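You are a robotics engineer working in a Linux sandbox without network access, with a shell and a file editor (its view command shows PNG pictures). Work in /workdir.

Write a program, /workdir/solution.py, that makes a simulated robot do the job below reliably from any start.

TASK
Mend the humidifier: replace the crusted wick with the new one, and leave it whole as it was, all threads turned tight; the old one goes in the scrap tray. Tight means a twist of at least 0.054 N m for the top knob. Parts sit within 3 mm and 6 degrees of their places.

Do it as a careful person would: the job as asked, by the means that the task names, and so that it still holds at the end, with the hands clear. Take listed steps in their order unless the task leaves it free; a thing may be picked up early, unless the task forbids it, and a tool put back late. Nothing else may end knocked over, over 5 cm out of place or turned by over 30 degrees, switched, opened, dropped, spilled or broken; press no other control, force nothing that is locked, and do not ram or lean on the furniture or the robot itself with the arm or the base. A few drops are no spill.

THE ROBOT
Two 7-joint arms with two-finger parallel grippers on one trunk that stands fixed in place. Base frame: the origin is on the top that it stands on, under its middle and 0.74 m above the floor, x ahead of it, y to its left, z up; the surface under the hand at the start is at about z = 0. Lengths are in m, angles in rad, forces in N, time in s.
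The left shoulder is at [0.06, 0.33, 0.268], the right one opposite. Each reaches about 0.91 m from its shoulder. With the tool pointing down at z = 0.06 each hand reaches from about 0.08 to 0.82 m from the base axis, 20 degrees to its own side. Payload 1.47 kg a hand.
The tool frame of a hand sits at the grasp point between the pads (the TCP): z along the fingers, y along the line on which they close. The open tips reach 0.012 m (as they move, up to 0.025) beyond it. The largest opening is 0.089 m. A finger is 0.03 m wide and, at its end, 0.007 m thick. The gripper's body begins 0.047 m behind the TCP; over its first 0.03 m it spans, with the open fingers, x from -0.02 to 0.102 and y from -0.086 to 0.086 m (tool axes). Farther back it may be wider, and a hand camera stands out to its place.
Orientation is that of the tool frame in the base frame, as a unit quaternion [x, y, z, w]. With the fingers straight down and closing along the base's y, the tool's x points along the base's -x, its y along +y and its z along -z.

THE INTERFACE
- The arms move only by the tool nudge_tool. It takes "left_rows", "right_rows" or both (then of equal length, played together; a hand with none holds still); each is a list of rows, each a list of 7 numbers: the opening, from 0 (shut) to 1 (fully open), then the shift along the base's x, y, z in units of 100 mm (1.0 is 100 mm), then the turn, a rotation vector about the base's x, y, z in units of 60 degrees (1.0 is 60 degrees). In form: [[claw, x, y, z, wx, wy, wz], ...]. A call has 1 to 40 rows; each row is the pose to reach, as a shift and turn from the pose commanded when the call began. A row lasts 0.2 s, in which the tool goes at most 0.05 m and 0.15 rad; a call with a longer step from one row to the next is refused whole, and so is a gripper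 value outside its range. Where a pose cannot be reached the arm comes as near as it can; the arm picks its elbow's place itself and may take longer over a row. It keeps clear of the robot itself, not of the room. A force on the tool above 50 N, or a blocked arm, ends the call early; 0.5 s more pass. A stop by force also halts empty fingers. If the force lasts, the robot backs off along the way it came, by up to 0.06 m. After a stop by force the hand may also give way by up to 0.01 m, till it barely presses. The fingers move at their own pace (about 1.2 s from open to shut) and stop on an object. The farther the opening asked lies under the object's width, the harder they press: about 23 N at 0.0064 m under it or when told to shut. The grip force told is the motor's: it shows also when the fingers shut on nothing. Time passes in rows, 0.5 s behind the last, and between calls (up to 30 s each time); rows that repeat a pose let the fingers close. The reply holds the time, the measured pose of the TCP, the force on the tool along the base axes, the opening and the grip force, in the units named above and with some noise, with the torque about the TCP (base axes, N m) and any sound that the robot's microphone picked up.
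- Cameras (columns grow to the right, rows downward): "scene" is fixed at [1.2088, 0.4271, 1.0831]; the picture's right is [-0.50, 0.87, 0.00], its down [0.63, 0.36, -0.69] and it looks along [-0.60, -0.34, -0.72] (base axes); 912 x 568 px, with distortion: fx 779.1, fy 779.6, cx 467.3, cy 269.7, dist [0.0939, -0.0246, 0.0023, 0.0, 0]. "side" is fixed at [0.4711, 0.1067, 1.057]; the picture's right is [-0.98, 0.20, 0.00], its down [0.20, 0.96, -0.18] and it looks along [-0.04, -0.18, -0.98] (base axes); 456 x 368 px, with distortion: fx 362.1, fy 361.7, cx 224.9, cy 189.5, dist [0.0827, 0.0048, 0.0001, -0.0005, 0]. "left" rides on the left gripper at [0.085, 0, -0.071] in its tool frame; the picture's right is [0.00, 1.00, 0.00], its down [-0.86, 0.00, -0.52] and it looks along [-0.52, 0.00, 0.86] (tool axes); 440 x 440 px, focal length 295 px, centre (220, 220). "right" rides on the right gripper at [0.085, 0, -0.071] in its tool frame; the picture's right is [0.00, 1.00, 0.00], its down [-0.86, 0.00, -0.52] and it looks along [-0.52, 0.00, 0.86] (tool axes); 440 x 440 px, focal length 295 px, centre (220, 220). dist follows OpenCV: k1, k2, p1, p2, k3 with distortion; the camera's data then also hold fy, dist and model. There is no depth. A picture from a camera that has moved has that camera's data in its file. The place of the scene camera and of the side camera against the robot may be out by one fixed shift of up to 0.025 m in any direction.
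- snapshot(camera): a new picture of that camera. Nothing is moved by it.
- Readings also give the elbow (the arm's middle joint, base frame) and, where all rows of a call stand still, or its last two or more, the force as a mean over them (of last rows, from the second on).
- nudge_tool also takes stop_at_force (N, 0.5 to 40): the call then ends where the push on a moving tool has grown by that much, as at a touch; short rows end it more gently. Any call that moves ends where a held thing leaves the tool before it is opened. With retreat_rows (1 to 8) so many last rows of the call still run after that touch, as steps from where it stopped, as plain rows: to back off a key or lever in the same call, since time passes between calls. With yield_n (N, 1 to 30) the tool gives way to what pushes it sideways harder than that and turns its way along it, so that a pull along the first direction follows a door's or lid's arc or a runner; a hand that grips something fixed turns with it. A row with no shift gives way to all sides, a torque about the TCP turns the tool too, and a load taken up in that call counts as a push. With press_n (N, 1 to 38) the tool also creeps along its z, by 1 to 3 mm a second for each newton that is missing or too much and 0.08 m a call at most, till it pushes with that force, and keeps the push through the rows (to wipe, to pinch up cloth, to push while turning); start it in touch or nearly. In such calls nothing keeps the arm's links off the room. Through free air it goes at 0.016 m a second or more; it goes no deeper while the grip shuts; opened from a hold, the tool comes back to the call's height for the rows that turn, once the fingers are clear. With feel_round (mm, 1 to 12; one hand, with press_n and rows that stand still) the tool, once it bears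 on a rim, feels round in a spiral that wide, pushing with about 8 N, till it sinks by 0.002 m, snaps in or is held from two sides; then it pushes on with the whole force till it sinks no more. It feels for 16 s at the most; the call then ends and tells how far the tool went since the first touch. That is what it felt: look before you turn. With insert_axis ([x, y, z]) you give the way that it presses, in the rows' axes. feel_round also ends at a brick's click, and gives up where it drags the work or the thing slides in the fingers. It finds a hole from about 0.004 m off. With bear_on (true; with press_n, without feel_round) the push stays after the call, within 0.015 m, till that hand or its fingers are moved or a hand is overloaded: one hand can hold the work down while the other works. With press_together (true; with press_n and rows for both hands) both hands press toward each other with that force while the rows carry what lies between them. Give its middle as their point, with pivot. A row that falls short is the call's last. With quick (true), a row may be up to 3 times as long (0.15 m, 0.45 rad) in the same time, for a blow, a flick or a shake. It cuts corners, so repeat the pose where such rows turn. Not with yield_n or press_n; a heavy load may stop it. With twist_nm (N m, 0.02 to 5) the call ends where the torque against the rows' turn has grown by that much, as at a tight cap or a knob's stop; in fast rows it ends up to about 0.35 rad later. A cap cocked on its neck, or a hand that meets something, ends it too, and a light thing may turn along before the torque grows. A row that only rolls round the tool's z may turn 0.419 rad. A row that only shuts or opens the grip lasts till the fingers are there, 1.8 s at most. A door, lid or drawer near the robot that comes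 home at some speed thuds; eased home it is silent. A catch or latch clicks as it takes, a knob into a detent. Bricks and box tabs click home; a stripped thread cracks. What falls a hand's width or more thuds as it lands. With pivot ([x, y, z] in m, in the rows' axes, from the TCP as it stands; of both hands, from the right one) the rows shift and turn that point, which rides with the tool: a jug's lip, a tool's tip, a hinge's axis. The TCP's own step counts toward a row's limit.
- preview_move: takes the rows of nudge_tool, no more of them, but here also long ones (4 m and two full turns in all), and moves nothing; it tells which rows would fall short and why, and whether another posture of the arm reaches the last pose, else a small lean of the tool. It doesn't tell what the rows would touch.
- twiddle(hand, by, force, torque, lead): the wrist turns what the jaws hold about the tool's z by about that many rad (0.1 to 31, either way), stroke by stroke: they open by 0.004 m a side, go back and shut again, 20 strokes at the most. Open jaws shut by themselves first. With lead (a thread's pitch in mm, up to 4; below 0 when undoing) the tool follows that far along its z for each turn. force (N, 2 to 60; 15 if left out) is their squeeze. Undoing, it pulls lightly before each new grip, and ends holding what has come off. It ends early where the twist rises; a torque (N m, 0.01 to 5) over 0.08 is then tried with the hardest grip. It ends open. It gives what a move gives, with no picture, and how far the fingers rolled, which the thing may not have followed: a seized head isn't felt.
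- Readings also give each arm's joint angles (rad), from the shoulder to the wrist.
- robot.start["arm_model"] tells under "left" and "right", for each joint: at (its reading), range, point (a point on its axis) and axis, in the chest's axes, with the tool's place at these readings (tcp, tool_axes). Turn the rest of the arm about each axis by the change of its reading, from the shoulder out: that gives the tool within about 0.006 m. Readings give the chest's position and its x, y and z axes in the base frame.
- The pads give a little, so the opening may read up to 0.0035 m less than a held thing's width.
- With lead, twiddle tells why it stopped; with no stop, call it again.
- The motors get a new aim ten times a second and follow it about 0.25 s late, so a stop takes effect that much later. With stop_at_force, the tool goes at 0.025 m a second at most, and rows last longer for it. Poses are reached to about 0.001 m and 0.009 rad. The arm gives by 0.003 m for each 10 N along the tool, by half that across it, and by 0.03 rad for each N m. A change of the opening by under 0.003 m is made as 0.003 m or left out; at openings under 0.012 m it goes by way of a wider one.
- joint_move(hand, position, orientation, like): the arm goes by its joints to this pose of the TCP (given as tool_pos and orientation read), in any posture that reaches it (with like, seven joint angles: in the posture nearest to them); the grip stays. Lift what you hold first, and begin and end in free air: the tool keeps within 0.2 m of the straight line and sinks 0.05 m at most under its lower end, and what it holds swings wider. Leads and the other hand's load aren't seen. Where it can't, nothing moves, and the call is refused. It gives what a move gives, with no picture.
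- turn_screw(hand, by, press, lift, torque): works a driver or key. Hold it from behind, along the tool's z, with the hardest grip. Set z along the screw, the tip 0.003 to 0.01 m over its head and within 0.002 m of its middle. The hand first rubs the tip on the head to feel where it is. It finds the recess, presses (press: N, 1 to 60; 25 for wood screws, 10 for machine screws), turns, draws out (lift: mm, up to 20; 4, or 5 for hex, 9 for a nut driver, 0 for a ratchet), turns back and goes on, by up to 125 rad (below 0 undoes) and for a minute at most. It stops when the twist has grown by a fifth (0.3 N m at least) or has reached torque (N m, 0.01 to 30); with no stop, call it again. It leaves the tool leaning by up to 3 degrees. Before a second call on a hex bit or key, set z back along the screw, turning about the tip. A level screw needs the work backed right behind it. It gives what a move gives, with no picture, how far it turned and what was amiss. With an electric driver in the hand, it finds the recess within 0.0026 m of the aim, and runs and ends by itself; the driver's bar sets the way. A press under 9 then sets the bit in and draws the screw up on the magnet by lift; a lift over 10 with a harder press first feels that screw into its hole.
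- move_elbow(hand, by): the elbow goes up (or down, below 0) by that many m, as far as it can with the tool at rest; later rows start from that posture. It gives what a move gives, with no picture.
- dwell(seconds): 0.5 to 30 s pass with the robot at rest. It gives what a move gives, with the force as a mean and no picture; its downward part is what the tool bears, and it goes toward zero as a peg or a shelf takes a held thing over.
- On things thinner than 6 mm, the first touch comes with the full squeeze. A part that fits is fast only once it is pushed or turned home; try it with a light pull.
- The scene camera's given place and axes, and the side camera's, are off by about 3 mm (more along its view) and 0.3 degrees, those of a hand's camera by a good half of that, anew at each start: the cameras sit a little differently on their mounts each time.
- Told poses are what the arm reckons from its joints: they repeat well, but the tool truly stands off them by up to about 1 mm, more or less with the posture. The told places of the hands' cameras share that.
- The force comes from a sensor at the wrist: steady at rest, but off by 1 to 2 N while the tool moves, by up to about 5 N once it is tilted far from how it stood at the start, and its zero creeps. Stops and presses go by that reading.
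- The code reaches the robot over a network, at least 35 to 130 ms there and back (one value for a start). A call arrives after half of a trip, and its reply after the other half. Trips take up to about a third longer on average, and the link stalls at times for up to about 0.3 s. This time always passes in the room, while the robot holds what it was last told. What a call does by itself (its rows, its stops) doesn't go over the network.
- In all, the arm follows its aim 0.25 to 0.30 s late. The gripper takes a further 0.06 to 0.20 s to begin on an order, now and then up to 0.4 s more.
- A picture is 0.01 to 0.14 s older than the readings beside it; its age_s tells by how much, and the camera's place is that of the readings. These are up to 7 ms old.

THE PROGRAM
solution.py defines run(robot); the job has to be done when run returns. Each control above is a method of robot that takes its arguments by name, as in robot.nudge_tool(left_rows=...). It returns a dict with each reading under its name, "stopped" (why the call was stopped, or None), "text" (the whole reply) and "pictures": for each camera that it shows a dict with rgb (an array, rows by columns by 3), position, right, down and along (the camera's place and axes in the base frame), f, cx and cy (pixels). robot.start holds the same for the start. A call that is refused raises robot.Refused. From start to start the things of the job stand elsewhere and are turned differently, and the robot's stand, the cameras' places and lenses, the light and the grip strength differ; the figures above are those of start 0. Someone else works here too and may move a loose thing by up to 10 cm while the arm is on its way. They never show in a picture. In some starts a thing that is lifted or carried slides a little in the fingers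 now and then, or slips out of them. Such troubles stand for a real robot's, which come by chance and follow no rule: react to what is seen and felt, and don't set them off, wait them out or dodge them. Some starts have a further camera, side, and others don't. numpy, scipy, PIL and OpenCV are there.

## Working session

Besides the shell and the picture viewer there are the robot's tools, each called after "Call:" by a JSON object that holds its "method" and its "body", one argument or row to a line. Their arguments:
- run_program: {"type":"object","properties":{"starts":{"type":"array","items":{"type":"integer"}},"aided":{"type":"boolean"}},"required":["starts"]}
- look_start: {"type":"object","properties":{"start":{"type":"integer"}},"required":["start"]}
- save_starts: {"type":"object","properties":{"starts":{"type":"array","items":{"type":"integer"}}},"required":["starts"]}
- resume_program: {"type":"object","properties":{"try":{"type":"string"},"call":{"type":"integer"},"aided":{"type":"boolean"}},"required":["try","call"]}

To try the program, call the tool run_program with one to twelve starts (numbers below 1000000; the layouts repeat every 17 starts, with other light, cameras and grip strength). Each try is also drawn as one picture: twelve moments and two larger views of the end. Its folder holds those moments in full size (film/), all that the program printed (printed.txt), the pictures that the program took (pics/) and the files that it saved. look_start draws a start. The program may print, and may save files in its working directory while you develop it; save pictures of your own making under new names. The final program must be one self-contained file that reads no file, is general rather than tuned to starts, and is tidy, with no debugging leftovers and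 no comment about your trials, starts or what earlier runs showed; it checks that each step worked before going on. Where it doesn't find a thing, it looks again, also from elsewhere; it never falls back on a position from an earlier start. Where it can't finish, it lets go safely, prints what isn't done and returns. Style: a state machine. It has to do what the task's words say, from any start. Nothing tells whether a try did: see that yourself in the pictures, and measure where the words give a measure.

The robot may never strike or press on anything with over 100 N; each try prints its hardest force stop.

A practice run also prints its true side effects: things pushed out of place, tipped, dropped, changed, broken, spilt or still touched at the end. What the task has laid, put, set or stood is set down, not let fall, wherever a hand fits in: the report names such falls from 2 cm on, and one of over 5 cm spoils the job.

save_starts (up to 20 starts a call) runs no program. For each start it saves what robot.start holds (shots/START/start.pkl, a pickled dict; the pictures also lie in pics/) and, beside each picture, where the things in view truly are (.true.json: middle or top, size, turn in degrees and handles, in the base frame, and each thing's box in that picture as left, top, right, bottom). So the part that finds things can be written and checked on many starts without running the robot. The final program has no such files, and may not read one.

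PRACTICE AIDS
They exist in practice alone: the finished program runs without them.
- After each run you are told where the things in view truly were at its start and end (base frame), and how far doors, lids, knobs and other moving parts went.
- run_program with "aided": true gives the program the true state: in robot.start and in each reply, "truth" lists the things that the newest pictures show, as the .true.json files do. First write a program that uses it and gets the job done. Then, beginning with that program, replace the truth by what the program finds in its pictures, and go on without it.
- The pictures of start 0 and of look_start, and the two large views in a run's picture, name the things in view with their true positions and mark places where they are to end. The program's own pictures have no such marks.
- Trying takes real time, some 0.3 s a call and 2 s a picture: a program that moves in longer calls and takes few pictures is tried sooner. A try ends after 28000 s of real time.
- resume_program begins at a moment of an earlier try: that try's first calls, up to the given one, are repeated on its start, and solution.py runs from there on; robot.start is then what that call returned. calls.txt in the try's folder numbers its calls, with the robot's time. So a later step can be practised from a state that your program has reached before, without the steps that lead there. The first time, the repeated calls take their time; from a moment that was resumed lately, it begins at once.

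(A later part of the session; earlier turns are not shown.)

```bash
cd /workdir && cat src/plan.py src/worker.py
```

```text
# ---------------------------------------------------------------- planning

SWINGS = np.radians([45, 58, 35, 72, 88, 105, 125, 150, 25, 175])
WIDEST_SWING = 3.5
OTHER_TILTS = (0, 20, 40, -20, -40, -55)
EASY_REACH = 0.34, 0.68
CRUISE = 0.197
SPARE_OPENING = 0.016
NO_ROOM = np.zeros((0, 4))


def open_for(part):
    return part.width + SPARE_OPENING


def intended_hold(part, degrees):
    """The part's pose in the tool frame when the hand takes it with this lean."""
    corner = np.array([0.011 * abs(degrees) / 40 - 0.015, 0, part.grip])
    tcp = corner - tool_axes(0.0, np.radians(abs(degrees))) @ [0.015, 0, tip_reach(part.width)]
    return Pose(tcp * [np.copysign(1, degrees), 1, 1], tool_axes(0.0, np.radians(degrees))).inverse()


def hold_tilt(hold):
    """The lean (degrees) that the hand has when the held part is upright."""
    return np.degrees(np.arctan2(-hold.axes[0, 2], -hold.axes[2, 2]))


def tool_for(hold, place, azimuth):
    """The tool pose, heading along `azimuth`, at which the held part has the pose `place`."""
    tool = hold.inverse()
    return place.then(Pose(ZERO, turn(UP * (azimuth - azimuth_of(tool))))).then(tool)


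def post(part, pose):
    """An upright cylinder (x, y, radius, top) round the part."""
    hull = pose.to_world(part.shape.hull())
    middle = (hull.min(0) + hull.max(0)) / 2
    return [*middle[:2], apart(hull, middle).max(), hull[:, 2].max()]


class World:
    """Where everything is believed to be, and where the hand has room to work."""

    def __init__(self, hand, bench, base, tray, wick):
        self.hand, self.bench, self.base, self.tray = hand, bench, base, tray
        self.stack = (OLD_WICK, *MOUNTED)       # the parts on the rod, from below
        self.lying = {NEW_WICK: wick}           # the loose parts
        self.astray = None                      # a loose part that wasn't set down where it is
        self.obstacles = list(bench.leaflet)
        self.knob_rise = 0.0                    # how far up its thread the knob is

    def seat(self, part):
        return self.base.at_height(BOARD_TOP + part.seat)

    def knob(self):
        return self.seat(KNOB).shifted(UP * self.knob_rise)

    def on_rod(self, pose):
        return apart(pose.position, self.base.position) < 0.004 and pose.lean < 0.06

    def in_tray(self, pose):
        return (np.abs(self.tray.to_local(pose.position)) < TRAY_HALF - 0.02)[:2].all()

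    def on_floor(self, pose):
        """The upright pose on the tray, board or table under this one."""
        return Pose(pose.position).at_height(TRAY_FLOOR if self.in_tray(pose) else self.bench.surface(pose.position)[2])

    def settled(self, pose):
        """A sighted pose without its spin, made true where the part is on the rod or flat on the floor."""
        if self.on_rod(pose):
            return self.base.at_height(pose.position[2])
        if pose.lean < 0.05 and abs(pose.position[2] - self.on_floor(pose).position[2]) < 0.003:
            return self.on_floor(pose)
        return Pose(pose.position, turn(unit(np.cross(UP, pose.axes[:, 2])) * pose.lean))

    def cruise(self):
        """The height that passes over everything."""
        return max([CRUISE] + [post(part, pose)[3] + 0.015 for part, pose in self.lying.items()])

    def posts(self, *without):
        """Everything that the hand has to keep clear of, but for the things named."""
        posts = [post(part, pose) for part, pose in self.lying.items() if part not in without]
        if BOWL not in without:
            posts += [post(part, self.seat(part)) for part in (BOWL, *self.stack)]
            posts.append([*self.base.position[:2], 0.005, BOARD_TOP + ROD_TOP])
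        if "tray" not in without:
            corners = self.tray.to_world(lattice([-0.03, 0.03], [-0.02, 0.02]).reshape(-1, 3))
            posts += [[x, y, 0.048, TRAY_RIM] for x, y, _ in corners]
        return np.reshape(posts + self.obstacles, (-1, 4))

    def stances(self, part, hold, place, posts, first=None):
        """Tool poses that have the part at `place` and can lift it from there, as (cost, pose), best first."""
        azimuths = [] if first is None else [first]
        if place.lean > 0.2:
            azimuths += [place.leaning_toward, place.leaning_toward + np.pi]
        azimuths += [self.hand.azimuth_at(place.position, swing) for swing in SWINGS]
        options = []
        for rank, azimuth in enumerate(azimuths):
            tool = tool_for(hold, place, azimuth)
            spare = min(self.hand.spare(tool), self.hand.spare(tool.shifted(UP * (CRUISE - place.position[2]))))
            level = abs(tool.axes[2, 1]) < 0.26 and tilt_of(tool) < 1.15
            if spare > 0 and level and 0.3 < self.hand.swing(tool) < WIDEST_SWING:
                spheres = placed_spheres(tool, open_for(part))
                gap = clearance(spheres, posts)
                cost = 0.002 * rank + max(0, 0.025 - gap) + 0.5 * max(0, 0.02 - spare)
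                if gap > 0.003 and lowest(spheres) > self.bench.surface(place.position)[2]:
                    options.append((cost - 0.02 * (azimuth is first), tool))
        return sorted(options, key=lambda option: option[0])

    def rod_tilts(self, part):
        """The leans with which the part can be taken off or put on the rod, best first."""
        options = {tilt: self.stances(part, intended_hold(part, tilt), self.seat(part), self.posts(BOWL, part))
                   for tilt in part.tilts}
        return sorted((tilt for tilt in options if options[tilt]), key=lambda tilt: options[tilt][0][0] + tilt * 4e-4)

    def needed_room(self, part):
        """The room that the hand will need for the wicks, as spheres."""
        jobs = [(self.seat(OLD_WICK), self.posts(BOWL, part)), (Pose(self.tray.position), self.posts("tray", part))]
        if NEW_WICK in self.lying:
            jobs.append((self.lying[NEW_WICK], self.posts(NEW_WICK, part)))
        best = [self.stances(OLD_WICK, intended_hold(OLD_WICK, 40), *job)[:1] for job in jobs]
        return np.vstack([NO_ROOM] + [placed_spheres(tool, open_for(OLD_WICK)) for _, tool in sum(best, [])])

    def free_spot(self, part, holds, posts, room):
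        """A place near the humidifier where the part can stand and be handled with each of these holds."""
        radius = part.shape.radius
        spots, to_edge = self.bench.surface(self.bench.cells[::3, ::3]), self.bench.to_edge[::3, ::3]
        flat = np.abs(self.bench.beyond_board(spots)) > radius + 0.014
        usable = flat & (self.bench.on_board(spots) | (to_edge > radius + 0.03)) & self.bench.open_at(spots)
        spots, to_edge = spots[usable], to_edge[usable]
        gap = (apart(spots[:, None], posts) - posts[:, 2]).min(1) - radius
        reach = apart(spots, self.hand.shoulder)
        strain = np.maximum(0, [0.1 - radius - gap, 0.12 - to_edge, EASY_REACH[0] - reach, reach - EASY_REACH[1]])
        cost = apart(spots, self.base.position) + 2 * strain.sum(0)
        order = [i for i in np.argsort(cost) if gap[i] > 0.018]
        for margin, limit in ((0.02, 0.008), (0.008, 0.02), (-1, 1)):
            for spot in spots[order]:
                if clearance(room, np.array([[*spot[:2], radius, spot[2] + part.shape.height]])) < margin:
                    continue
                options = [self.stances(part, hold, Pose(spot), posts) for hold in holds]
                if all(options) and max(option[0][0] for option in options) < limit:
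                    return Pose(spot), options[0][0][1]
        return None

    def parking_spot(self, part, hold):
        """A spot for the held part, from which it can go on the rod, that leaves room for the parts to come."""
        posts, room = self.posts(part), self.needed_room(part)
        to_come = self.stack if OLD_WICK in self.stack else ()
        for other in (RETAINER, FAN, HOUSING):
            tilts = self.rod_tilts(other) if other in to_come else []
            found = tilts and self.free_spot(other, [intended_hold(other, tilts[0])], posts, room)
            if found:
                posts = np.vstack([posts, post(other, found[0])])
                room = np.vstack([room, placed_spheres(found[1], open_for(other))])
        holds = [hold] + [intended_hold(part, tilt) for tilt in self.rod_tilts(part)[:1]]
        found = self.free_spot(part, holds, posts, room) or self.free_spot(part, holds, self.posts(part), NO_ROOM)
        if not found:
            raise Stuck(f"there is no room to set the {part.name} down")
        return found[0]

    def righting(self, part):
        """How to turn a toppled part far toward upright: its width, and the tool poses that take and leave it."""
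        pose, posts, options = self.lying[part], self.posts(part), []
        waist = pose.to_world(part.shape.waist)
        floor = self.on_floor(Pose(waist))
        wide = replace(part, width=2 * part.shape.radius, grip=max(0.002, (waist - floor.position)[2] - 0.012))
        for tilt in (42, -58, 30, -42):
            azimuth = pose.leaning_toward + np.pi * (tilt > 0)
            for cost, tool in self.stances(wide, intended_hold(wide, tilt), floor, posts, azimuth):
                hold = tool.inverse().then(pose)
                lean = np.clip(hold_tilt(hold), -65, 50)
                if abs(hold.axes[1, 2]) < 0.25:
                    options.append((cost + 0.002 * abs(hold_tilt(hold) - lean), tool, lean))
        for _, tool, lean in sorted(options, key=lambda option: option[0])[:6]:
            hold = Pose(UP * (0.02 + part.shape.radius / 2), tool_axes(0.0, np.radians(lean))).inverse()
            found = self.free_spot(wide, [hold], posts, NO_ROOM)
            if found:
                return wide.width, tool, found[1]
        raise Stuck(f"the hand can't get at the toppled {part.name}")

    def knob_spare(self, point):
        """The reach that the arm has left when it turns the knob of a humidifier standing there."""
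        return self.hand.spare(tool_for(intended_hold(KNOB, 0), Pose(point).at_height(CRUISE), 0.0))

    def clear_way(self, goal):
        """The least gap to other things as the humidifier goes straight to the goal."""
        way, posts = np.linspace(self.base.position, goal, 8)[1:], self.posts(BOWL)
        return (apart(way[:, None], posts) - posts[:, 2]).min() - BOWL.shape.radius

    def work_spot(self):
        """The nearest place on the board where the arm can turn the knob with ease."""
        steps = np.arange(-0.2, 0.2, 0.01)
        spots = (lattice(steps, steps) + self.base.position).reshape(-1, 3)
        spots = spots[self.bench.beyond_board(spots) < -BOWL.shape.radius - 0.012]
        options = [(apart(spot, self.base.position) + 3 * max(0, 0.04 - self.clear_way(spot)), tuple(spot))
                   for spot in spots if self.knob_spare(spot) > 0.03 and self.clear_way(spot) > 0.01]
        if not options:
            raise Stuck("the knob is out of reach")
        return np.array(min(options)[1])


# ---------------------------------------------------------------- looking, taking and putting

FAST, CARRY, SLOW, FEEL = 0.04, 0.03, 0.015, 0.002     # metres a row
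TOUCH = 3.5                                             # N
HEAVY = 2.7                                             # N, more than any one part weighs
NEAR = 0.05
TIP = BOARD_TOP + ROD_TOP
PROBES = [ZERO] + [radius * heading(2 * np.pi * (k + offset) / count)
                   for radius, count, offset in ((0.0015, 6, 0), (0.0028, 9, 0.5)) for k in range(count)]


class Worker:
    """The working hand with what it holds; each skill checks its own outcome."""

    def __init__(self, hand, world):
        self.hand, self.world = hand, world
        self.held, self.width = None, 0.0
        self.gripped = self.hold = None         # the part's pose in the tool frame: as taken, as last seen
        self.empty_force = hand.force
        self.azimuths = {}                      # the hand's heading where it left a part

    # moving

    def held_pose(self):
        return self.hand.pose.then(self.hold)

    def load(self):
        return (self.empty_force - self.hand.force)[2]

    def cruising(self, tool):
        """The pose, at the height where the hand and its load pass over everything."""
        bottom = lowest(placed_spheres(tool, self.hand.opening))
        if self.held:
            bottom = min(bottom, tool.then(self.hold).to_world(self.held.shape.hull())[:, 2].min())
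        return tool.shifted(UP * (self.world.cruise() - bottom))

    def overhead(self, tool, rise=0.0):
        """A pose in reach over this one, upright enough for the camera to see what lies below."""
        above = self.cruising(Pose(tool.position, tool_axes(azimuth_of(tool), min(tilt_of(tool), 0.25))))
        inward = -heading(self.hand.bearing(tool.position))
        options = [above.shifted(UP * rise + inward * 0.01 * k) for k in sorted(range(-20, 40), key=abs)]
        return next((pose for pose in options if self.hand.spare(pose) > 0), options[0])

    def check_hold(self):
        part = self.held
        if part and self.hand.opening < self.width - 0.005:
            self.held = None
            if part in self.world.stack:
                raise Setback(f"the fingers have come off the {part.name}")
            self.world.lying[part], self.world.astray = self.world.on_floor(self.held_pose()), part
            raise Lost(f"the {part.name} has slipped from the fingers")

    def go(self, *legs, **options):
        stopped = self.hand.move(*legs, **options)
        self.check_hold()
        if stopped:
            raise Setback("the arm was stopped on its way")

    def feel(self, *legs, force=TOUCH, opening=None):
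        """Goes along the legs till it touches something; tells whether it did."""
        stopped = self.hand.move(*legs, opening=opening, stop_at_force=force)
        self.check_hold()
        return bool(stopped)

    def rise(self):
        """The legs that lead straight up to the cruising height."""
        up = self.cruising(self.hand.aim)
        return [(up, CARRY)] * 2 if up.position[2] > self.hand.aim.position[2] + 0.004 else []

    def travel(self, goal, opening=None):
        self.go(*self.rise(), (goal, CARRY if self.held else FAST), opening=opening)

    def settle(self, tool):
        """Goes to the pose and makes up for what the arm's joints fall short of it."""
        self.go((tool, SLOW))
        miss = (tool.position - self.hand.pose.position) * [1, 1, 0]
        if np.linalg.norm(miss) > 0.0004:
            self.go((tool.shifted(miss), SLOW))

    def stance(self, part, hold, place, posts, first=None):
        """The best tool pose for the part at this place that the robot says it can reach."""
        for _, tool in self.world.stances(part, hold, place, posts, first)[:4]:
            if self.hand.reaches(self.cruising(tool), tool):
                return tool
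        return None

    # looking

    def look(self):
        """A new view; the held part is measured in it and then masked."""
        view = self.hand.look()
        if self.held:
            self.measure_hold(view)
            view.hide(self.held_pose().to_world(self.held.shape.hull()))
        return view

    def measure_hold(self, view):
        """Fits the held part, whose height and lean stay as gripped unless it has slid; tells whether it is seen."""
        tool, gripped = self.hand.pose, self.hand.pose.then(self.gripped)
        seen = sight_held(view, self.held, self.held_pose(), tool)
        if seen.edges < 0.5:
            return False
        slide = gripped.inverse().then(seen.pose)
        if abs(slide.position[2]) > 0.002 or slide.lean > 0.05:
            self.gripped = tool.inverse().then(seen.pose)
        else:
            seen = sight([view], self.held, gripped, (0.002, 0.002, 0.0002), (0.01, 0.01, 0), gripped.axes, slack=5)
        self.hold = tool.inverse().then(seen.pose)
        return True

    def lookouts(self, point):
        """Views of a point's surroundings from above, from either side and from nearer by."""
        frame = Pose(point, turn(UP * self.hand.azimuth_at(point, EASY_SWING)))
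        for place in frame.to_world(np.array([[0, 0, 0], [0, 0.1, 0], [-0.12, 0, 0], [0, -0.1, 0]])):
            self.travel(self.overhead(self.hand.upright_at(place), 0.08))
            yield self.look()

    def find_base(self, view=None, stack=None):
        """Measures where the humidifier stands, and searches for it if that is not where it was."""
        world, known, view = self.world, self.world.base, view or self.look()
        whole = humidifier(stack or world.stack)
        seen = near = sight([view], whole, known)
        if not near.sure:
            views = chain([view], self.lookouts(known.position))
            seen = next(filter(None, (search(view, whole, known, 0.14, world.bench.open_at) for view in views)), None)
        if not seen:
            raise Setback("the humidifier is not to be seen")
        world.base = Pose(seen.pose.to_world(UP * ROD_TOP)).at_height(BOARD_TOP)
        if seen is not near or apart(known.position, world.base.position) > 0.012:
            raise Setback("the humidifier stands elsewhere")

    def find_mounted(self, part):
        self.find_base()
        return self.world.seat(part)

    def find_lying(self, part):
        world, known = self.world, self.world.lying[part]
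        seen = sight([self.look()], part, known)
        if not seen.sure:
            world.astray = part
            raise Lost(f"the {part.name} is not in its place")
        world.lying[part] = pose = world.settled(seen.pose)
        if apart(known.position, pose.position) > 0.012:
            raise Setback(f"the {part.name} stands elsewhere")
        return pose

    def find_tray(self):
        known, aim = self.world.tray, self.hand.aim
        for view in chain([self.look()], self.lookouts(known.position)):
            pose = search_tray([view], known.position, 0.24)
            if pose:
                self.world.tray = pose
                if apart(known.position, pose.position) > 0.03 or self.hand.aim is not aim:
                    raise Setback("the scrap tray stands elsewhere")
                return
        raise Setback("the scrap tray is not to be seen")

    def find_astray(self, part):
        """Looks for a part that may have come to rest anyhow: on the rod, on the floor or on something else."""
        world, views = self.world, []
        for point in (world.lying[part].position, world.base.position, world.tray.position):
            views += self.lookouts(point)
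            standing = search_all(views, part, world.on_floor(Pose(point)), 0.2, world.bench.open_at)
            guesses = [world.seat(part)] + ([standing.pose] if standing else [])
            pose = search_fallen(views, part, guesses, point, 0.25, world.bench)
            if pose:
                return pose
        raise Stuck(f"the {part.name} is not to be seen")

    # taking

    def take(self, part, known, tool, find, width=None):
        """Comes down to the tool pose, following the part from its known pose in two looks, and grips it."""
        hand, width, offset = self.hand, width or part.width, tool.shifted(-known.position)
        opening = width + SPARE_OPENING
        self.travel(self.overhead(tool))
        pose = find(part)
        tool = offset.shifted(pose.position)
        if apart(hand.aim.position, tool.position) > 0.003 or hand.aim.position[2] > tool.position[2] + 0.065:
            near = tool.shifted(UP * NEAR)
            over = max(self.cruising(tool), near, key=lambda pose: pose.position[2])
            self.go((over, FAST), (near, CARRY), opening=opening)
            first, pose = pose, find(part)
            if apart(first.position, pose.position) > 0.005:
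                raise Setback(f"the {part.name} is not at rest")
            tool = offset.shifted(pose.position)
        if self.feel((tool.shifted(UP * 0.035), SLOW), (tool, SLOW), force=6, opening=opening):
            raise Setback(f"the hand met something over the {part.name}")
        self.grip(part, pose, width)

    def grip(self, part, pose, width):
        self.empty_force = self.hand.force
        self.hand.grip(0.8 * width - 0.003)
        if abs(self.hand.opening - width) > 0.0015 + 0.1 * width:
            self.hand.grip(width + SPARE_OPENING)
            raise Setback(f"the fingers missed the {part.name}")
        hold = self.hand.pose.inverse().then(pose)
        self.held, self.width = part, self.hand.opening
        self.hold = self.gripped = Pose(hold.position * [1, 0, 1], hold.axes)

    def lift(self):
        """Draws the held part straight up to the cruising height, and measures how it sits in the hand."""
        low, part = self.hand.aim, self.held
        self.go((self.cruising(low), SLOW))
        if self.load() > HEAVY:
            self.feel((low.shifted(-UP * 0.005), 2 * FEEL))
            self.world.stack += (part,)
            raise Setback(f"the humidifier comes up with the {part.name}")
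        if not self.measure_hold(self.hand.look()):
            raise Misheld(f"the {part.name} sits badly in the fingers")

    # putting

    def let_go(self):
        """Opens the fingers and draws them up from the part."""
        self.held = None
        self.go((self.hand.aim, 1), (self.hand.aim.shifted(UP * NEAR), SLOW), opening=self.width + SPARE_OPENING)

    def lower_onto(self, place, azimuth, force=TOUCH):
        """Lowers the held part till it bears on something; returns how far its foot is over the place."""
        tool = tool_for(self.hold, place, azimuth)
        near = tool.shifted(UP * 0.009)
        legs = [(near, SLOW)] if self.hand.aim.position[2] > near.position[2] else []
        self.feel(*legs, (tool.shifted(-UP * 0.012), FEEL), force=force)
        return self.held_pose().position[2] - place.position[2]

    def set_down(self, place, azimuth):
        part, tool = self.held, tool_for(self.hold, place, azimuth)
        self.go(*self.rise(), (self.cruising(tool), CARRY), (tool.shifted(UP * NEAR), CARRY))
        self.look()
        if self.lower_onto(place, azimuth) > 0.014:
            self.world.obstacles.append(post(part, self.held_pose()))
            raise Setback(f"something is in the way of the {part.name}")
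        self.world.lying[part], self.azimuths[part, "lying"] = self.world.on_floor(self.held_pose()), azimuth
        self.let_go()
        self.find_lying(part)

    def over_rod(self, azimuth, gap, offset=ZERO):
        """The tool pose that holds the mouth of the part's hole `gap` (m) over the rod's tip."""
        return tool_for(self.hold, self.world.base.at_height(TIP + gap - self.held.entry).shifted(offset), azimuth)

    def aim_at_rod(self, azimuth):
        """Looks at the rod from near by and brings the held part over it."""
        above = self.cruising(self.over_rod(azimuth, 0))
        if tilt_of(above) > 0.5:
            self.go((above.shifted(-0.06 * heading(azimuth)), CARRY))
            self.find_base()
        self.go((self.cruising(self.over_rod(azimuth, 0)), CARRY))
        self.find_base()

    def enter_rod(self, azimuth):
        """Slips the held part's hole over the rod's tip, feeling round for it if need be."""
        for attempt, offset in enumerate([ZERO, *PROBES]):
            if attempt == 1:
                self.go(*self.rise())
                self.aim_at_rod(azimuth)
            if self.held.entry and attempt < 2:
                self.feel((self.over_rod(azimuth, 0.012), SLOW))
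            self.settle(self.over_rod(azimuth, 0.004, offset))
            self.feel((self.hand.aim.shifted(-UP * 0.013), FEEL))
            if self.held_pose().to_world(UP * self.held.entry)[2] < TIP - 0.006:
                return
            self.go((self.hand.aim.shifted(UP * 0.005), SLOW))
        raise Misheld(f"the {self.held.name} doesn't find the rod")

    def slide_home(self, azimuth, hanging):
        """Lowers the held part along the rod, easing it aside where it catches; `hanging` is the force off the rod."""
        seat, best, probe = self.world.seat(self.held).position[2], np.inf, 0
        place = Pose(self.held_pose().position).at_height(seat)
        while probe < len(PROBES):
            gap = self.lower_onto(place.shifted(PROBES[probe]), azimuth, force=5)
            if gap < 0.003 or (gap < 0.008 and probe > 5):
                return
            probe += 1
            if gap < best - 0.002:
                push = np.clip(self.hand.force - hanging, -2.5, 2.5)
                place, best, probe = Pose(self.held_pose().position + 0.0004 * push).at_height(seat), gap, 0
            self.go((self.hand.aim.shifted(UP * 0.003), SLOW))
        raise Misheld(f"the {self.held.name} doesn't go down to its seat")
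```

```bash
cd /workdir && cat src/job.py
```

```text
# ---------------------------------------------------------------- the job

ASSEMBLY = (NEW_WICK, *MOUNTED)
PITCH = 0.00125
THREAD_LENGTH = 0.0075
PRESS = 5               # N, keeps the bowl from turning with the knob
TIGHT = 0.08            # N m, with a margin over what the task asks
UNDO, DO_UP = 1, -1
TOPPLED = 0.9           # rad
PATIENCE = 5            # how often the same setback is put up with


class Job:
    """The state machine: each state does one step, checks it, and returns the next state."""

    def __init__(self, robot):
        self.robot = robot
        self.hand = self.world = self.worker = None
        self.home = None            # where the humidifier stood before it was brought closer
        self.calibrated, self.tight = False, True

    def survey(self):
        """Finds the board and the things on it, and takes the arm that isn't needed out of the way."""
        hands = {1: Hand(self.robot, "left"), -1: Hand(self.robot, "right")}
        views = [hand.look(self.robot.start["pictures"][hand.side]) for hand in hands.values()]
        for sign, hand in hands.items():
            hand.move((Pose([0.27, sign * 0.22, 0.42], tool_axes(0.0)), FAST))
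            views.append(hand.look())
        bench = Bench(views)
        self.hand, idle = hands[bench.free_side], hands[-bench.free_side]
        idle.move((idle.upright_at(np.array([0.3, idle.sign * 0.4, 0.42])), FAST))
        middle = Pose(bench.board.position)
        for along in (-0.2, 0.05, -0.1, None):
            base = search_all(views, humidifier((OLD_WICK, *MOUNTED)), middle, 0.33, bench.on_board)
            wick = search_all(views, NEW_WICK, middle, 0.33, bench.on_board)
            tray = search_tray(views, middle.position, 0.42)
            if base and wick and tray:
                break
            if along is None:
                raise Stuck("the humidifier, the new wick or the scrap tray is not to be seen")
            self.hand.move((self.hand.upright_at(bench.board.to_world(np.array([along, 0, 0.33]))), FAST))
            views.append(self.hand.look())
        base, wick = (Pose(seen.pose.position).at_height(BOARD_TOP) for seen in (base, wick))
        self.world = World(self.hand, bench, base, tray, wick)
        self.worker = Worker(self.hand, self.world)
        return self.decide

    def decide(self):
        """Picks the next step from where the parts are."""
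        hand, worker, world = self.hand, self.worker, self.world
        if worker.held in world.stack:
            worker.let_go()
        if hand.swing(hand.aim) > WIDEST_SWING:
            hand.roll(hand.roll_room(-hand.sign))
        if worker.held:
            return self.scrap if worker.held is OLD_WICK else self.mount if worker.held is self.wanted() else self.park
        if world.astray:
            return self.right_up if world.lying[world.astray].lean > TOPPLED and world.astray is not HOUSING else self.fetch
        if OLD_WICK in world.stack:
            if KNOB not in world.stack:
                return self.take_off
            if self.tight and world.knob_spare(world.base.position) < 0.012:
                return self.bring_closer
            return self.unscrew if self.calibrated else self.calibrate
        if self.wanted():
            return self.fetch
        if not self.tight:
            return self.screw
        return self.inspect if self.home is None else self.put_back

    def wanted(self):
        """The loose part that has to go to its place next, if any."""
        world = self.world
        if OLD_WICK in world.stack:
            return None
        if OLD_WICK in world.lying and not world.in_tray(world.lying[OLD_WICK]):
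            return OLD_WICK
        return ASSEMBLY[len(world.stack)] if len(world.stack) < len(ASSEMBLY) else None

    def calibrate(self):
        """Finds how the camera sits on the hand, from views of the humidifier with the wrist rolled."""
        hand, world = self.hand, self.world
        point = world.base.at_height(0.235).position - 0.025 * heading(hand.bearing(world.base.position))
        self.worker.travel(hand.upright_at(point), open_for(KNOB))
        shots = []
        for k in range(4):
            if k:
                hand.roll(hand.sign * 1.55)
            shots.append((hand.look(), hand.pose))
            self.worker.find_base(shots[-1][0])

        def mount(values):
            return CAMERA.then(Pose(values[:3], turn(values[3:6])))

        def scene(values):
            for view, tool in shots:
                view.camera = tool.then(mount(values))
            return [(view, humidifier(world.stack).shape, world.base.shifted(values[6:])) for view, _ in shots]

        values, share = fit(scene, (0.0015, 0.0015, 0.003, 0.003, 0.003, 0.003, 0.005, 0.005, 0.0003))
        if share < 0.6:
            raise Setback("the views of the humidifier don't agree")
        hand.camera, self.calibrated = mount(values), True
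        world.base = world.base.shifted(values[6:] * [1, 1, 0])
        return self.decide

    # the humidifier as a whole

    def carry_humidifier(self, goal):
        """Takes it by the tight knob and carries it just clear of the board."""
        hand, worker, world = self.hand, self.worker, self.world
        hold = intended_hold(KNOB, 25)
        far = max(world.base.position, goal, key=lambda point: apart(point, hand.shoulder))
        tool = worker.stance(KNOB, hold, Pose(far + UP * KNOB.seat), world.posts(BOWL))
        if not tool:
            raise Stuck("the knob is out of reach")
        worker.take(KNOB, world.seat(KNOB), tool.shifted(world.base.position - far), worker.find_mounted)
        start, end = hand.aim, hand.aim.shifted(goal - world.base.position)
        try:
            worker.go((start.shifted(UP * 0.006), FEEL), (end.shifted(UP * 0.006), 0.008), (end, FEEL))
        finally:
            world.base = Pose(worker.held_pose().position).at_height(BOARD_TOP)
        worker.let_go()
        worker.find_base()

    def bring_closer(self):
        self.home = self.world.base.position if self.home is None else self.home
        self.carry_humidifier(self.world.work_spot())
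        return self.decide

    def put_back(self):
        if self.world.clear_way(self.home) < 0.005:
            raise Stuck("the humidifier's place is no longer free")
        self.carry_humidifier(self.home)
        self.home = None
        return self.decide

    # the knob

    def see_knob(self):
        """Finds the humidifier's axis, and how far up its thread the knob is."""
        world, view = self.world, self.hand.look()
        hidden = view.hidden
        view.hide(world.knob().to_world(KNOB.shape.hull()))
        self.worker.find_base(view, world.stack[:-1])
        view.hidden = hidden
        seen = sight([view], KNOB, world.knob(), (1e-4, 1e-4, 0.003), (0, 0, 0))
        if not seen.sure:
            world.stack, world.lying[KNOB], world.astray = world.stack[:-1], world.on_floor(world.base), KNOB
            raise Lost("the knob is not on the rod")
        world.knob_rise = seen.pose.position[2] - world.seat(KNOB).position[2]

    def grip_knob(self, way):
        """Winds the open hand back for a stroke this way, and centres it on the knob."""
        hand, worker, world = self.hand, self.worker, self.world
        hold, above = intended_hold(KNOB, 0), world.knob().shifted(UP * 0.03)
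        around = worker.held is KNOB
        if not around:
            azimuth = azimuth_of(hand.aim) if tilt_of(hand.aim) < 0.02 else hand.azimuth_at(above.position, EASY_SWING)
            worker.travel(tool_for(hold, above, azimuth), open_for(KNOB))
        worker.held = None
        hand.roll(hand.roll_room(-way), opening=KNOB.width + 0.009)
        self.see_knob()
        tool = tool_for(hold, world.knob(), azimuth_of(hand.aim))
        if around:
            worker.go((tool, SLOW))
        elif worker.feel((tool.shifted(UP * 0.02), SLOW), (tool, SLOW), force=6):
            raise Setback("the hand met something over the knob")
        worker.grip(KNOB, world.knob(), KNOB.width)

    def stroke(self, angle, **options):
        """Turns the held knob along its thread, bearing down on it; returns why it stopped early, or None."""
        rise = angle * PITCH / (2 * np.pi)
        stopped = self.hand.roll(angle, rise, press_n=PRESS, **options)
        self.world.knob_rise = np.clip(self.world.knob_rise + rise, 0, THREAD_LENGTH)
        return stopped

    def knob_is_free(self):
        """Whether the held knob rises without the humidifier's weight."""
        hand, worker = self.hand, self.worker
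        start = hand.pose.position[2]
        for _ in range(8):
            worker.go((hand.aim.shifted(UP * 0.002), FEEL))
            if worker.load() > HEAVY:
                worker.go((hand.aim.shifted(-UP * 0.002), FEEL))
                return False
            if hand.pose.position[2] > start + 0.003:
                return True
        return False

    def unscrew(self):
        hand, world = self.hand, self.world
        for _ in range(16):
            self.grip_knob(UNDO)
            self.tight = False
            self.stroke(hand.roll_room(UNDO))
            if world.knob_rise > THREAD_LENGTH - 0.0005 and self.knob_is_free():
                world.stack = world.stack[:-1]
                self.worker.lift()
                return self.decide
        raise Stuck("the knob doesn't come off")

    def start_knob(self):
        """Sets the held knob on the rod's tip and turns it till the thread has it."""
        hand, worker, world = self.hand, self.worker, self.world
        for offset in PROBES[:7]:
            worker.go(*worker.rise())
            hand.roll(hand.roll_room(UNDO))
            azimuth = azimuth_of(hand.aim)
            worker.aim_at_rod(azimuth)
            worker.settle(worker.over_rod(azimuth, 0.004, offset))
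            worker.feel((hand.aim.shifted(-UP * 0.012), 0.0015), force=3)
            hand.roll(hand.roll_room(DO_UP), per_row=ROW_TURN, about=worker.held_pose().position, press_n=PRESS)
            worker.check_hold()
            worker.look()
            rise = worker.held_pose().position[2] - world.seat(KNOB).position[2]
            if rise < THREAD_LENGTH + 0.0015:
                world.stack, world.knob_rise = (*world.stack, KNOB), min(rise, THREAD_LENGTH)
                return self.screw
        raise Misheld("the knob doesn't take the thread")

    def screw(self):
        hand, world = self.hand, self.world
        for _ in range(16):
            self.grip_knob(DO_UP)
            if world.knob_rise > 1.2 * PITCH:
                self.stroke(hand.roll_room(DO_UP), twist_nm=0.15)
            elif self.tighten():
                self.worker.let_go()
                self.see_knob()
                if world.knob_rise > 0.002:
                    raise Stuck("the knob binds above its seat")
                self.tight = True
                return self.decide
        raise Stuck("the knob doesn't get tight")

    def tighten(self):
        """Turns slowly up to the seat and then in small steps; tells whether the twist has come to what is tight."""
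        hand, idle = self.hand, self.hand.twist
        for _ in range(8):
            if hand.roll_room(DO_UP) > -0.3:
                break
            if self.stroke(max(hand.roll_room(DO_UP), -4.6), per_row=0.12, twist_nm=0.06):
                for _ in range(5):
                    self.stroke(DO_UP * 0.1, per_row=0.05)
                    if hand.twist - idle >= TIGHT:
                        return True
        return False

    # the parts

    def take(self, part, place, tilts, posts, find, first=None):
        """Grips the part with the first of these leans for which the hand has room."""
        for tilt in tilts:
            tool = self.worker.stance(part, intended_hold(part, tilt), place, posts, first)
            if tool:
                self.worker.take(part, place, tool, find)
                return
        raise Stuck(f"the hand can't get at the {part.name}")

    def take_off(self):
        """Lifts the topmost part off the rod."""
        worker, world = self.worker, self.world
        part = world.stack[-1]
        self.take(part, world.seat(part), world.rod_tilts(part), world.posts(BOWL), worker.find_mounted)
        worker.azimuths[part, "rod"] = azimuth_of(self.hand.aim)
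        world.stack = world.stack[:-1]
        worker.lift()
        return self.decide

    def fetch(self):
        """Picks up the part that is astray, or else the one that is wanted next."""
        worker, world = self.worker, self.world
        part = world.astray or self.wanted()
        place, tilts = world.lying[part], world.rod_tilts(part)
        tilts, posts = (tilts, world.posts(BOWL, part)) if world.on_rod(place) else (
            [*tilts, *OTHER_TILTS], world.posts(part))
        try:
            self.take(part, place, tilts, posts, worker.find_lying, worker.azimuths.get((part, "lying")))
        except Setback:
            world.astray = part
            raise
        del world.lying[part]
        world.astray = None
        worker.lift()
        return self.decide

    def park(self):
        """Sets the held part down where it can wait."""
        worker, world, part = self.worker, self.world, self.worker.held
        place = world.parking_spot(part, worker.hold)
        tool = worker.stance(part, worker.hold, place, world.posts(part))
        if not tool:
            world.obstacles.append([*place.position[:2], 0, 0])
            raise Setback(f"the arm can't set the {part.name} down there")
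        worker.set_down(place, azimuth_of(tool))
        return self.decide

    def scrap(self):
        """Sets the old wick down in the tray."""
        worker, world = self.worker, self.world
        tool = worker.stance(OLD_WICK, worker.hold, Pose(world.tray.position), world.posts("tray"))
        if not tool:
            raise Misheld("the hand can't bring the old wick to the scrap tray")
        worker.travel(worker.overhead(tool))
        worker.find_tray()
        worker.set_down(Pose(world.tray.position), azimuth_of(tool))
        return self.decide

    def mount(self):
        """Threads the held part on the rod, lowers it to its seat and sees that it sits there."""
        worker, world, part = self.worker, self.world, self.worker.held
        tool = worker.stance(part, worker.hold, world.seat(part), world.posts(BOWL), worker.azimuths.get((part, "rod")))
        if not tool or np.abs(np.subtract(part.tilts, hold_tilt(worker.hold))).min() > 8:
            raise Misheld(f"the {part.name} can't go on the rod as it is held")
        azimuth = azimuth_of(tool)
        worker.travel(worker.overhead(tool))
        if part is KNOB:
            return self.start_knob
        worker.find_base()
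        worker.aim_at_rod(azimuth)
        hanging = self.hand.force
        worker.enter_rod(azimuth)
        worker.slide_home(azimuth, hanging)
        world.stack += (part,)
        worker.let_go()
        view = worker.look()
        worker.find_base(view)
        seen = sight([view], part, world.seat(part), (0.001, 0.001, 0.003), (0.02, 0.02, 0))
        if not seen.sure or seen.pose.position[2] > world.seat(part).position[2] + 0.0025 or seen.pose.lean > 0.04:
            world.stack, world.lying[part], world.astray = world.stack[:-1], world.on_floor(world.base), part
            raise Lost(f"the {part.name} is not on its seat")
        return self.decide

    def recover(self):
        """Finds the part that is astray, so that it can be picked up again."""
        worker, world, part = self.worker, self.world, self.world.astray
        worker.go((self.hand.aim, 1), *worker.rise(), opening=open_for(part))
        pose = worker.find_astray(part)
        if part in REVERSIBLE and pose.axes[:, 2] @ (self.hand.shoulder + UP - pose.position) < 0:
            pose = upturned(part, pose)
        world.lying[part] = world.settled(pose)
        return self.decide

    def right_up(self):
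        """Takes a toppled part by its waist, turns it toward upright as far as it can, and lets it tip the rest."""
        worker, world, part = self.worker, self.world, self.world.astray
        width, grasp, release = world.righting(part)
        worker.take(part, world.lying[part], grasp, worker.find_lying, width)
        above = worker.cruising(release)
        low = above.shifted(UP * (BOARD_TOP + 0.01 - world.cruise()))
        worker.go(*worker.rise(), (above, CARRY), (low, CARRY))
        worker.feel((low.shifted(-UP * 0.03), FEEL))
        world.lying[part] = world.on_floor(worker.held_pose())
        worker.let_go()
        raise Lost(f"the {part.name} had toppled")

    def inspect(self):
        """Has a last look at the humidifier and the tray, from a height that leaves the hand clear of them."""
        worker, world = self.worker, self.world
        worker.find_base()
        worker.travel(worker.overhead(self.hand.upright_at(world.tray.position), 0.1))
        worker.find_tray()
        worker.find_lying(OLD_WICK)
        if self.wanted():
            return self.decide
        print("The humidifier has its new wick and is closed tight; the old wick is in the scrap tray.")
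        return None

    # giving up

    def let_go_safely(self):
        """Sets down what the hand holds, if need be right where it is, and takes the hand clear."""
        hand, worker = self.hand, self.worker
        if worker.held and worker.held not in self.world.stack:
            with suppress(Setback, Stuck, self.robot.Refused):
                self.park()
        with suppress(Setback, self.robot.Refused):
            if worker.held:
                worker.feel((hand.aim.shifted(-UP * (worker.held_pose().position[2] + 0.01)), SLOW))
                worker.let_go()
        with suppress(Setback, self.robot.Refused):
            worker.travel(worker.overhead(hand.aim, 0.08))

    def left_undone(self):
        world = self.world
        missing = [part.name for part in ASSEMBLY if part not in world.stack]
        if OLD_WICK not in world.lying or not world.in_tray(world.lying[OLD_WICK]):
            yield "the old wick is not in the scrap tray"
        if missing:
            yield "not mounted: " + ", ".join(missing)
        if not self.tight:
            yield "the knob is not tight"
        if self.home is not None:
            yield "the humidifier is not back in its place"

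    def give_up(self, reason):
        print(f"The job is not done, as {reason}.")
        if self.worker:
            self.let_go_safely()
            for item in self.left_undone():
                print(f" - {item}")


def run(robot):
    job, setbacks = Job(robot), Counter()
    state = job.survey
    while state:
        try:
            state = state()
        except Setback as setback:
            print(f"Setback: {setback}.")
            setbacks[str(setback)] += 1
            if setbacks[str(setback)] > PATIENCE:
                state = job.give_up(setback)
            else:
                state = {Lost: job.recover, Misheld: job.park}.get(type(setback), job.decide)
        except (Stuck, robot.Refused) as trouble:
            state = job.give_up(trouble)
```

```bash
cd /workdir && cat exp/devlog.py exp/sabotage.py exp/h.py exp/ed.py exp/show.sh; ls runs
```

```text
# ================= DEV LOG =================
import sys, time, pickle, traceback
np.set_printoptions(precision=1, suppress=True, linewidth=200)
TRUE = {'humidifier': 'humidifier water bowl', 'old wick': 'crusted wick', 'new wick': 'new wick', 'retainer': 'wick retainer', 'fan': 'fan cartridge',
        'spacer': 'spacer', 'housing': 'humidifier housing', 'deflector': 'air deflector', 'knob': 'top knob'}
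DEV = {'calls': 0, 'pics': 0, 'truth': [], 't': 0, 'sights': [], 'quiet': 0}
_LOG = open('log.txt', 'w'); _print = print
def log(*a): _print(*a, file=_LOG, flush=True)
def print(*a): _print(*a); log(*a)
def _true(name):
    for t in DEV['truth']:
        if TRUE.get(name, '?') in t['name'] and 'centre' in t: return t
def _chain(n=3):
    f = sys._getframe(2); out = []
    while f and len(out) < n:
        if f.f_code.co_name not in ('<genexpr>', '<listcomp>', 'wrapper', 'go', 'feel', 'move', 'nudge', 'sight', '<lambda>'): out.append(f.f_code.co_name)
        f = f.f_back
    return '<'.join(out)
_sight = sight
def sight(view, part, guess, *a, **k):
    seen = _sight(view, part, guess, *a, **k)
    if not DEV['quiet']: _note(view, part, guess, seen, 'see')
    return seen
def _note(view, part, guess, seen, what):
    if isinstance(view, list): view = view[0]
    t = _true(part.name); err = ''
    if t:
        h = t['foot_top_z']; mid = seen.pose.to_world(UP * (ROD_TOP if part.name == 'humidifier' else part.shape.height / 2))
        err = 'ERR %s z %.1f ttilt %s' % ((mid[:2] - t['centre'][:2]) * 1000, (seen.pose.position[2] - h[0]) * 1000, t['tilt'])
    log('      %s p%d %s %s d%s lean %.1f e%.2f c%.2f %s [%s]' % (what, getattr(view, 'no', -1), part.name, seen.pose.position * 1000, (seen.pose.position - guess.position) * 1000, np.degrees(seen.pose.lean), seen.edges, seen.tint, err, _chain(3)))
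    DEV['sights'].append(dict(pic=getattr(view, 'no', -1), part=part.name, cam=(view.camera.position, view.camera.axes), guess=(guess.position, guess.axes), pose=(seen.pose.position, seen.pose.axes),
                              edges=seen.edges, tint=seen.tint, true=t, why=_chain(3), stack=[p.name for p in DEV['job'].world.stack] if DEV.get('job') and DEV['job'].world else None, tool=getattr(view, 'tool', None), mat=view.mat_tone))
def _quiet(name, part_at):
    f = globals()[name]
    def wrapper(*a, **k):
        DEV['quiet'] += 1
        try: out = f(*a, **k)
        finally: DEV['quiet'] -= 1
        part = a[part_at]; pose = getattr(out, 'pose', out)
        if not DEV['quiet']:
            if pose is None: log('      %s %s: None' % (name, part.name))
            else: _note(a[0], part, a[2] if isinstance(a[2], Pose) else pose, out if hasattr(out, 'pose') else Sighting(pose, 1, 1), name)
        return out
    globals()[name] = wrapper
for _n in ('sight_held', 'search', 'search_fallen'): _quiet(_n, 1)
_look = Hand.look
def look(self, picture=None):
    v = _look(self, picture); v.no = DEV['calls'] if picture is None else 0; v.tool = (self.pose.position, self.pose.axes, self.opening, self.side); return v
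Hand.look = look
_nudge = Hand.nudge
def nudge(self, rows, end, **o):
    st = _nudge(self, rows, end, **o); r = self.reply; snd = [l for l in r['text'].split('\n') if 'sound' in l or 'heard' in l]
    log('   %d t%.1f %s n%d p%s miss%s az%.0f sw%.0f ti%.0f F%s Tz%.2f o%.1f el%.0f %s%s%s [%s]' % (DEV['calls'], r['time_s'], self.side[0], len(rows), self.pose.position * 1000, (self.pose.position - end.position) * 1000, np.degrees(azimuth_of(self.pose)), np.degrees(self.swing(self.pose)),
          np.degrees(tilt_of(self.pose)), self.read('wrist_force'), self.read('wrist_torque')[2], self.opening * 1000, self.read('elbow')[2] * 1000, ','.join(k[:5] for k in o), ' STOP:' + st[:110] if st else '', ' SOUND:%s' % snd if snd else '', _chain(2)))
    return st
Hand.nudge = nudge
def _state(name):
    f = getattr(Job, name)
    def wrapper(self, *a):
        DEV['job'] = self
        log('== %s call %d t%.0f cpu%.0f held=%s stack=%d' % (name, DEV['calls'], DEV['t'], time.process_time(), self.worker and self.worker.held and self.worker.held.name, len(self.world.stack) if self.world else -1))
        if name == 'recover' and DEV['truth']:
            r = self.hand.robot; r.dwell(seconds=1.0); r.snapshot(camera='scene'); t = _true(self.world.astray.name) or {}
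            print('   ASTRAY truth', self.world.astray.name, {k: t.get(k) for k in ('centre', 'tilt', 'foot_top_z')}, 'last', self.world.lying[self.world.astray].position * 1000)
        try: return f(self, *a)
        finally:
            if name == 'calibrate': m = CAMERA.inverse().then(self.hand.camera); log('   mount mm', m.position * 1000, 'mrad', rotvec(m.axes) * 1000)
    setattr(Job, name, wrapper)
for _n in 'survey calibrate bring_closer put_back unscrew start_knob screw take_off fetch park scrap mount recover inspect'.split(): _state(_n)
class Spy:
    def __init__(self, robot): self._r = robot
    def __getattr__(self, name):
        f = getattr(self._r, name)
        if name in ('start', 'Refused') or not callable(f): return f
        def call(*a, **k):
            DEV['calls'] += 1
            rep = f(*a, **k)
            if 'truth' in rep: DEV['truth'] = rep['truth']
            DEV['t'] = rep.get('time_s', DEV['t'])
            if name == 'preview_move' and 'every row is in reach' not in rep: log('   PREVIEW', rep['text'][:300])
            return rep
        return call
_run = run
def run(robot):
    DEV['truth'] = robot.start.get('truth', [])
    try: _run(Spy(robot))
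    except Exception: print(traceback.format_exc())
    print('END t', DEV['t'], 'calls', DEV['calls'], 'cpu', time.process_time())
    pickle.dump(DEV['sights'], open('sights.pkl', 'wb'))


# ================= DEV SABOTEUR: drops parts on purpose to exercise the recovery =================
SAB = {'plan': None, 'rows': None}
def _plan(robot):
    rng = np.random.default_rng(int(abs(np.sum(robot.start['left_tool_pos']) * 1e4 + robot.start['pictures']['left']['rgb'].sum()) % 1e6))
    big = [(n, p) for n in ('fan', 'housing', 'deflector') for p in ('take_off', 'fetch')]
    small = [(n, p) for n in ('retainer', 'spacer', 'knob', 'new wick') for p in ('fetch',)] + [('retainer', 'take_off'), ('spacer', 'take_off'), ('old wick', 'take_off')]
    picks = [big[i] for i in rng.permutation(len(big))[:SAB_BIG]] + [small[i] for i in rng.permutation(len(small))[:SAB_SMALL]]
    return {k: int(rng.integers(3, 14)) if rng.random() < 0.75 else int(rng.integers(14, 20)) for k in picks}
SAB_BIG, SAB_SMALL = 4, 1
_lift = Worker.lift
def lift(self):
    if SAB['plan'] is None: SAB['plan'] = _plan(self.hand.robot); log('SAB plan', SAB['plan'])
    SAB['rows'] = SAB['plan'].pop((self.held.name, sys._getframe(1).f_code.co_name), None); SAB['part'] = self.held
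    _lift(self)
Worker.lift = lift
_nudge2 = Hand.nudge
def nudge(self, rows, end, **o):
    n = SAB['rows']
    if n is None or o or not DEV['job'].worker.held:
        SAB['rows'] = None
        return _nudge2(self, rows, end, **o)
    if n >= len(rows):
        SAB['rows'] -= len(rows)
        return _nudge2(self, rows, end, **o)
    SAB['rows'] = None; shut = self.claw; wide = (SAB['part'].width + 0.014) / FULL_OPENING
    rows = rows[:max(n - 1, 0)] + [[wide, *r[1:]] for r in rows[max(n - 1, 0):n + 2]]
    _nudge2(self, rows, end); self.aim = self.pose
    self.robot.dwell(seconds=0.5)
    _nudge2(self, [self.row(ZERO, ZERO)], self.aim)
    print('   SAB dropped', SAB['part'].name, 'at', self.pose.position * 1000)
    return 'the held thing left the tool'
Hand.nudge = nudge
"""offline harness: loads the current source and rebuilds views from runs"""
import re, sys, json, glob, pickle, os
import cv2, numpy as np
np.set_printoptions(precision=1, suppress=True, linewidth=170)
exec(''.join(open(f'/workdir/src/{n}.py').read() for n in open('/workdir/src/order').read().split()))
PARTS = {p.name: p for p in (OLD_WICK, NEW_WICK, *MOUNTED)}
def load(path):
    d = json.load(open(path + '.json')); d['rgb'] = cv2.imread(path + '.png')[:, :, ::-1].copy(); return d
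def sights(run): return pickle.load(open(f'/workdir/runs/{run}/sights.pkl', 'rb'))
@lru_cache(None)
def pic_table(run):
    files = sorted(f[:-5] for f in glob.glob(f'/workdir/runs/{run}/pics/*.json') if re.search(r'\d_(left|right).json', f) and '/000_' not in f)
    files.sort(key=lambda f: int(f.split('/')[-1].split('_')[0]))
    pos = [np.array(json.load(open(f + '.json'))['position']) for f in files]
    table, k = {}, 0
    for no, cam in sorted({s['pic']: tuple(s['cam'][0]) for s in sights(run) if s['pic'] > 0}.items()):
        for j in range(k, min(k + 4, len(files))):
            if np.linalg.norm(pos[j] - cam) < 0.006: table[no], k = files[j], j + 1; break
    return table
def pic_file(run, s): return pic_table(run)[s['pic']]
def view_of(run, s):
    pos, axes, opening, side = s['tool']
    pic = load(pic_file(run, s))
    v = View(pic, Pose(*s['cam']), finger_mask(pic, opening), s['mat']); v.rgb = pic['rgb']
    return v, Pose(pos, axes)
def overlay(view, items, size=440, box=None):
    pts = [view.project(pose.to_world(shape.outline_in(view, pose)[0])) for shape, pose in items]
    allp = np.vstack(pts)
    if box is None:
        lo = np.maximum(allp.min(0) - 25, 0).astype(int); hi = (allp.max(0) + 25).astype(int); box = (lo[0], lo[1], hi[0], hi[1])
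    im = view.rgb[box[1]:box[3], box[0]:box[2], ::-1]; sc = size / max(im.shape[:2])
    im = cv2.resize((255 * (im / 255.) ** 0.75).astype(np.uint8), None, fx=sc, fy=sc, interpolation=cv2.INTER_CUBIC)
    for p, c in zip(pts, [(0, 0, 255), (0, 255, 0), (255, 0, 0), (0, 255, 255)] * 3):
        for q in p:
            x, y = (q - box[:2] + 0.5) * sc - 0.5
            cv2.circle(im, (int(round(x * 4)), int(round(y * 4))), 4, c, -1, shift=2)
    return im
def grid(ims, cols, out):
    H = max(i.shape[0] for i in ims); W = max(i.shape[1] for i in ims)
    ims = [cv2.copyMakeBorder(i, 0, H - i.shape[0], 0, W - i.shape[1], 0) for i in ims]
    while len(ims) % cols: ims.append(np.zeros_like(ims[0]))
    cv2.imwrite(out, np.vstack([np.hstack(ims[i:i + cols]) for i in range(0, len(ims), cols)]))
def edit(p, *pairs):
    s=open(p).read()
    for a,b in pairs:
        assert s.count(a)==1,(p,a,s.count(a))
        s=s.replace(a,b)
    open(p,'w').write(s)
def between(p,a,b):
    s=open(p).read(); return s[s.index(a):s.index(b,s.index(a))]
#!/bin/bash
# show.sh run from_call to_call : compact log
awk -v a=$2 -v b=$3 '{ if ($1 ~ /^[0-9]+$/) c=$1; if (c>=a && c<=b) print }' /workdir/runs/$1/log.txt | grep -v "search<" | sed -e 's/STOP:stopped in row \([0-9]*\) ([a-z]* hand): /STOP\1 /; s/the force on the tool changed.*\[/F [/; s/the torque grew.*\[/T [/; s/   */ /g; s/\[ /[/g; s/find<//; s/measure_hold<look/mh/; s/ttilt 0 //' | cut -c1-${4:-170}
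002_start0
003_start0
004_start0
005_start0
006_start0
007_start0
008_start0
009_start0
010_start0
011_start0
011_start2
012_start0
012_start2
012_start5
012_start9
013_start1
013_start10
013_start11
013_start12
013_start13
013_start14
013_start3
013_start4
013_start5
013_start6
013_start7
013_start8
014_start15
014_start16
014_start17
014_start18
014_start19
014_start20
014_start21
014_start22
014_start23
014_start24
014_start25
014_start26
015_start18
015_start19
015_start21
015_start27
015_start28
015_start29
015_start30
015_start31
015_start32
015_start33
015_start34
015_start35
016_start35
016_start36
016_start37
016_start38
016_start39
016_start40
016_start41
016_start42
016_start43
016_start44
016_start45
016_start46
```

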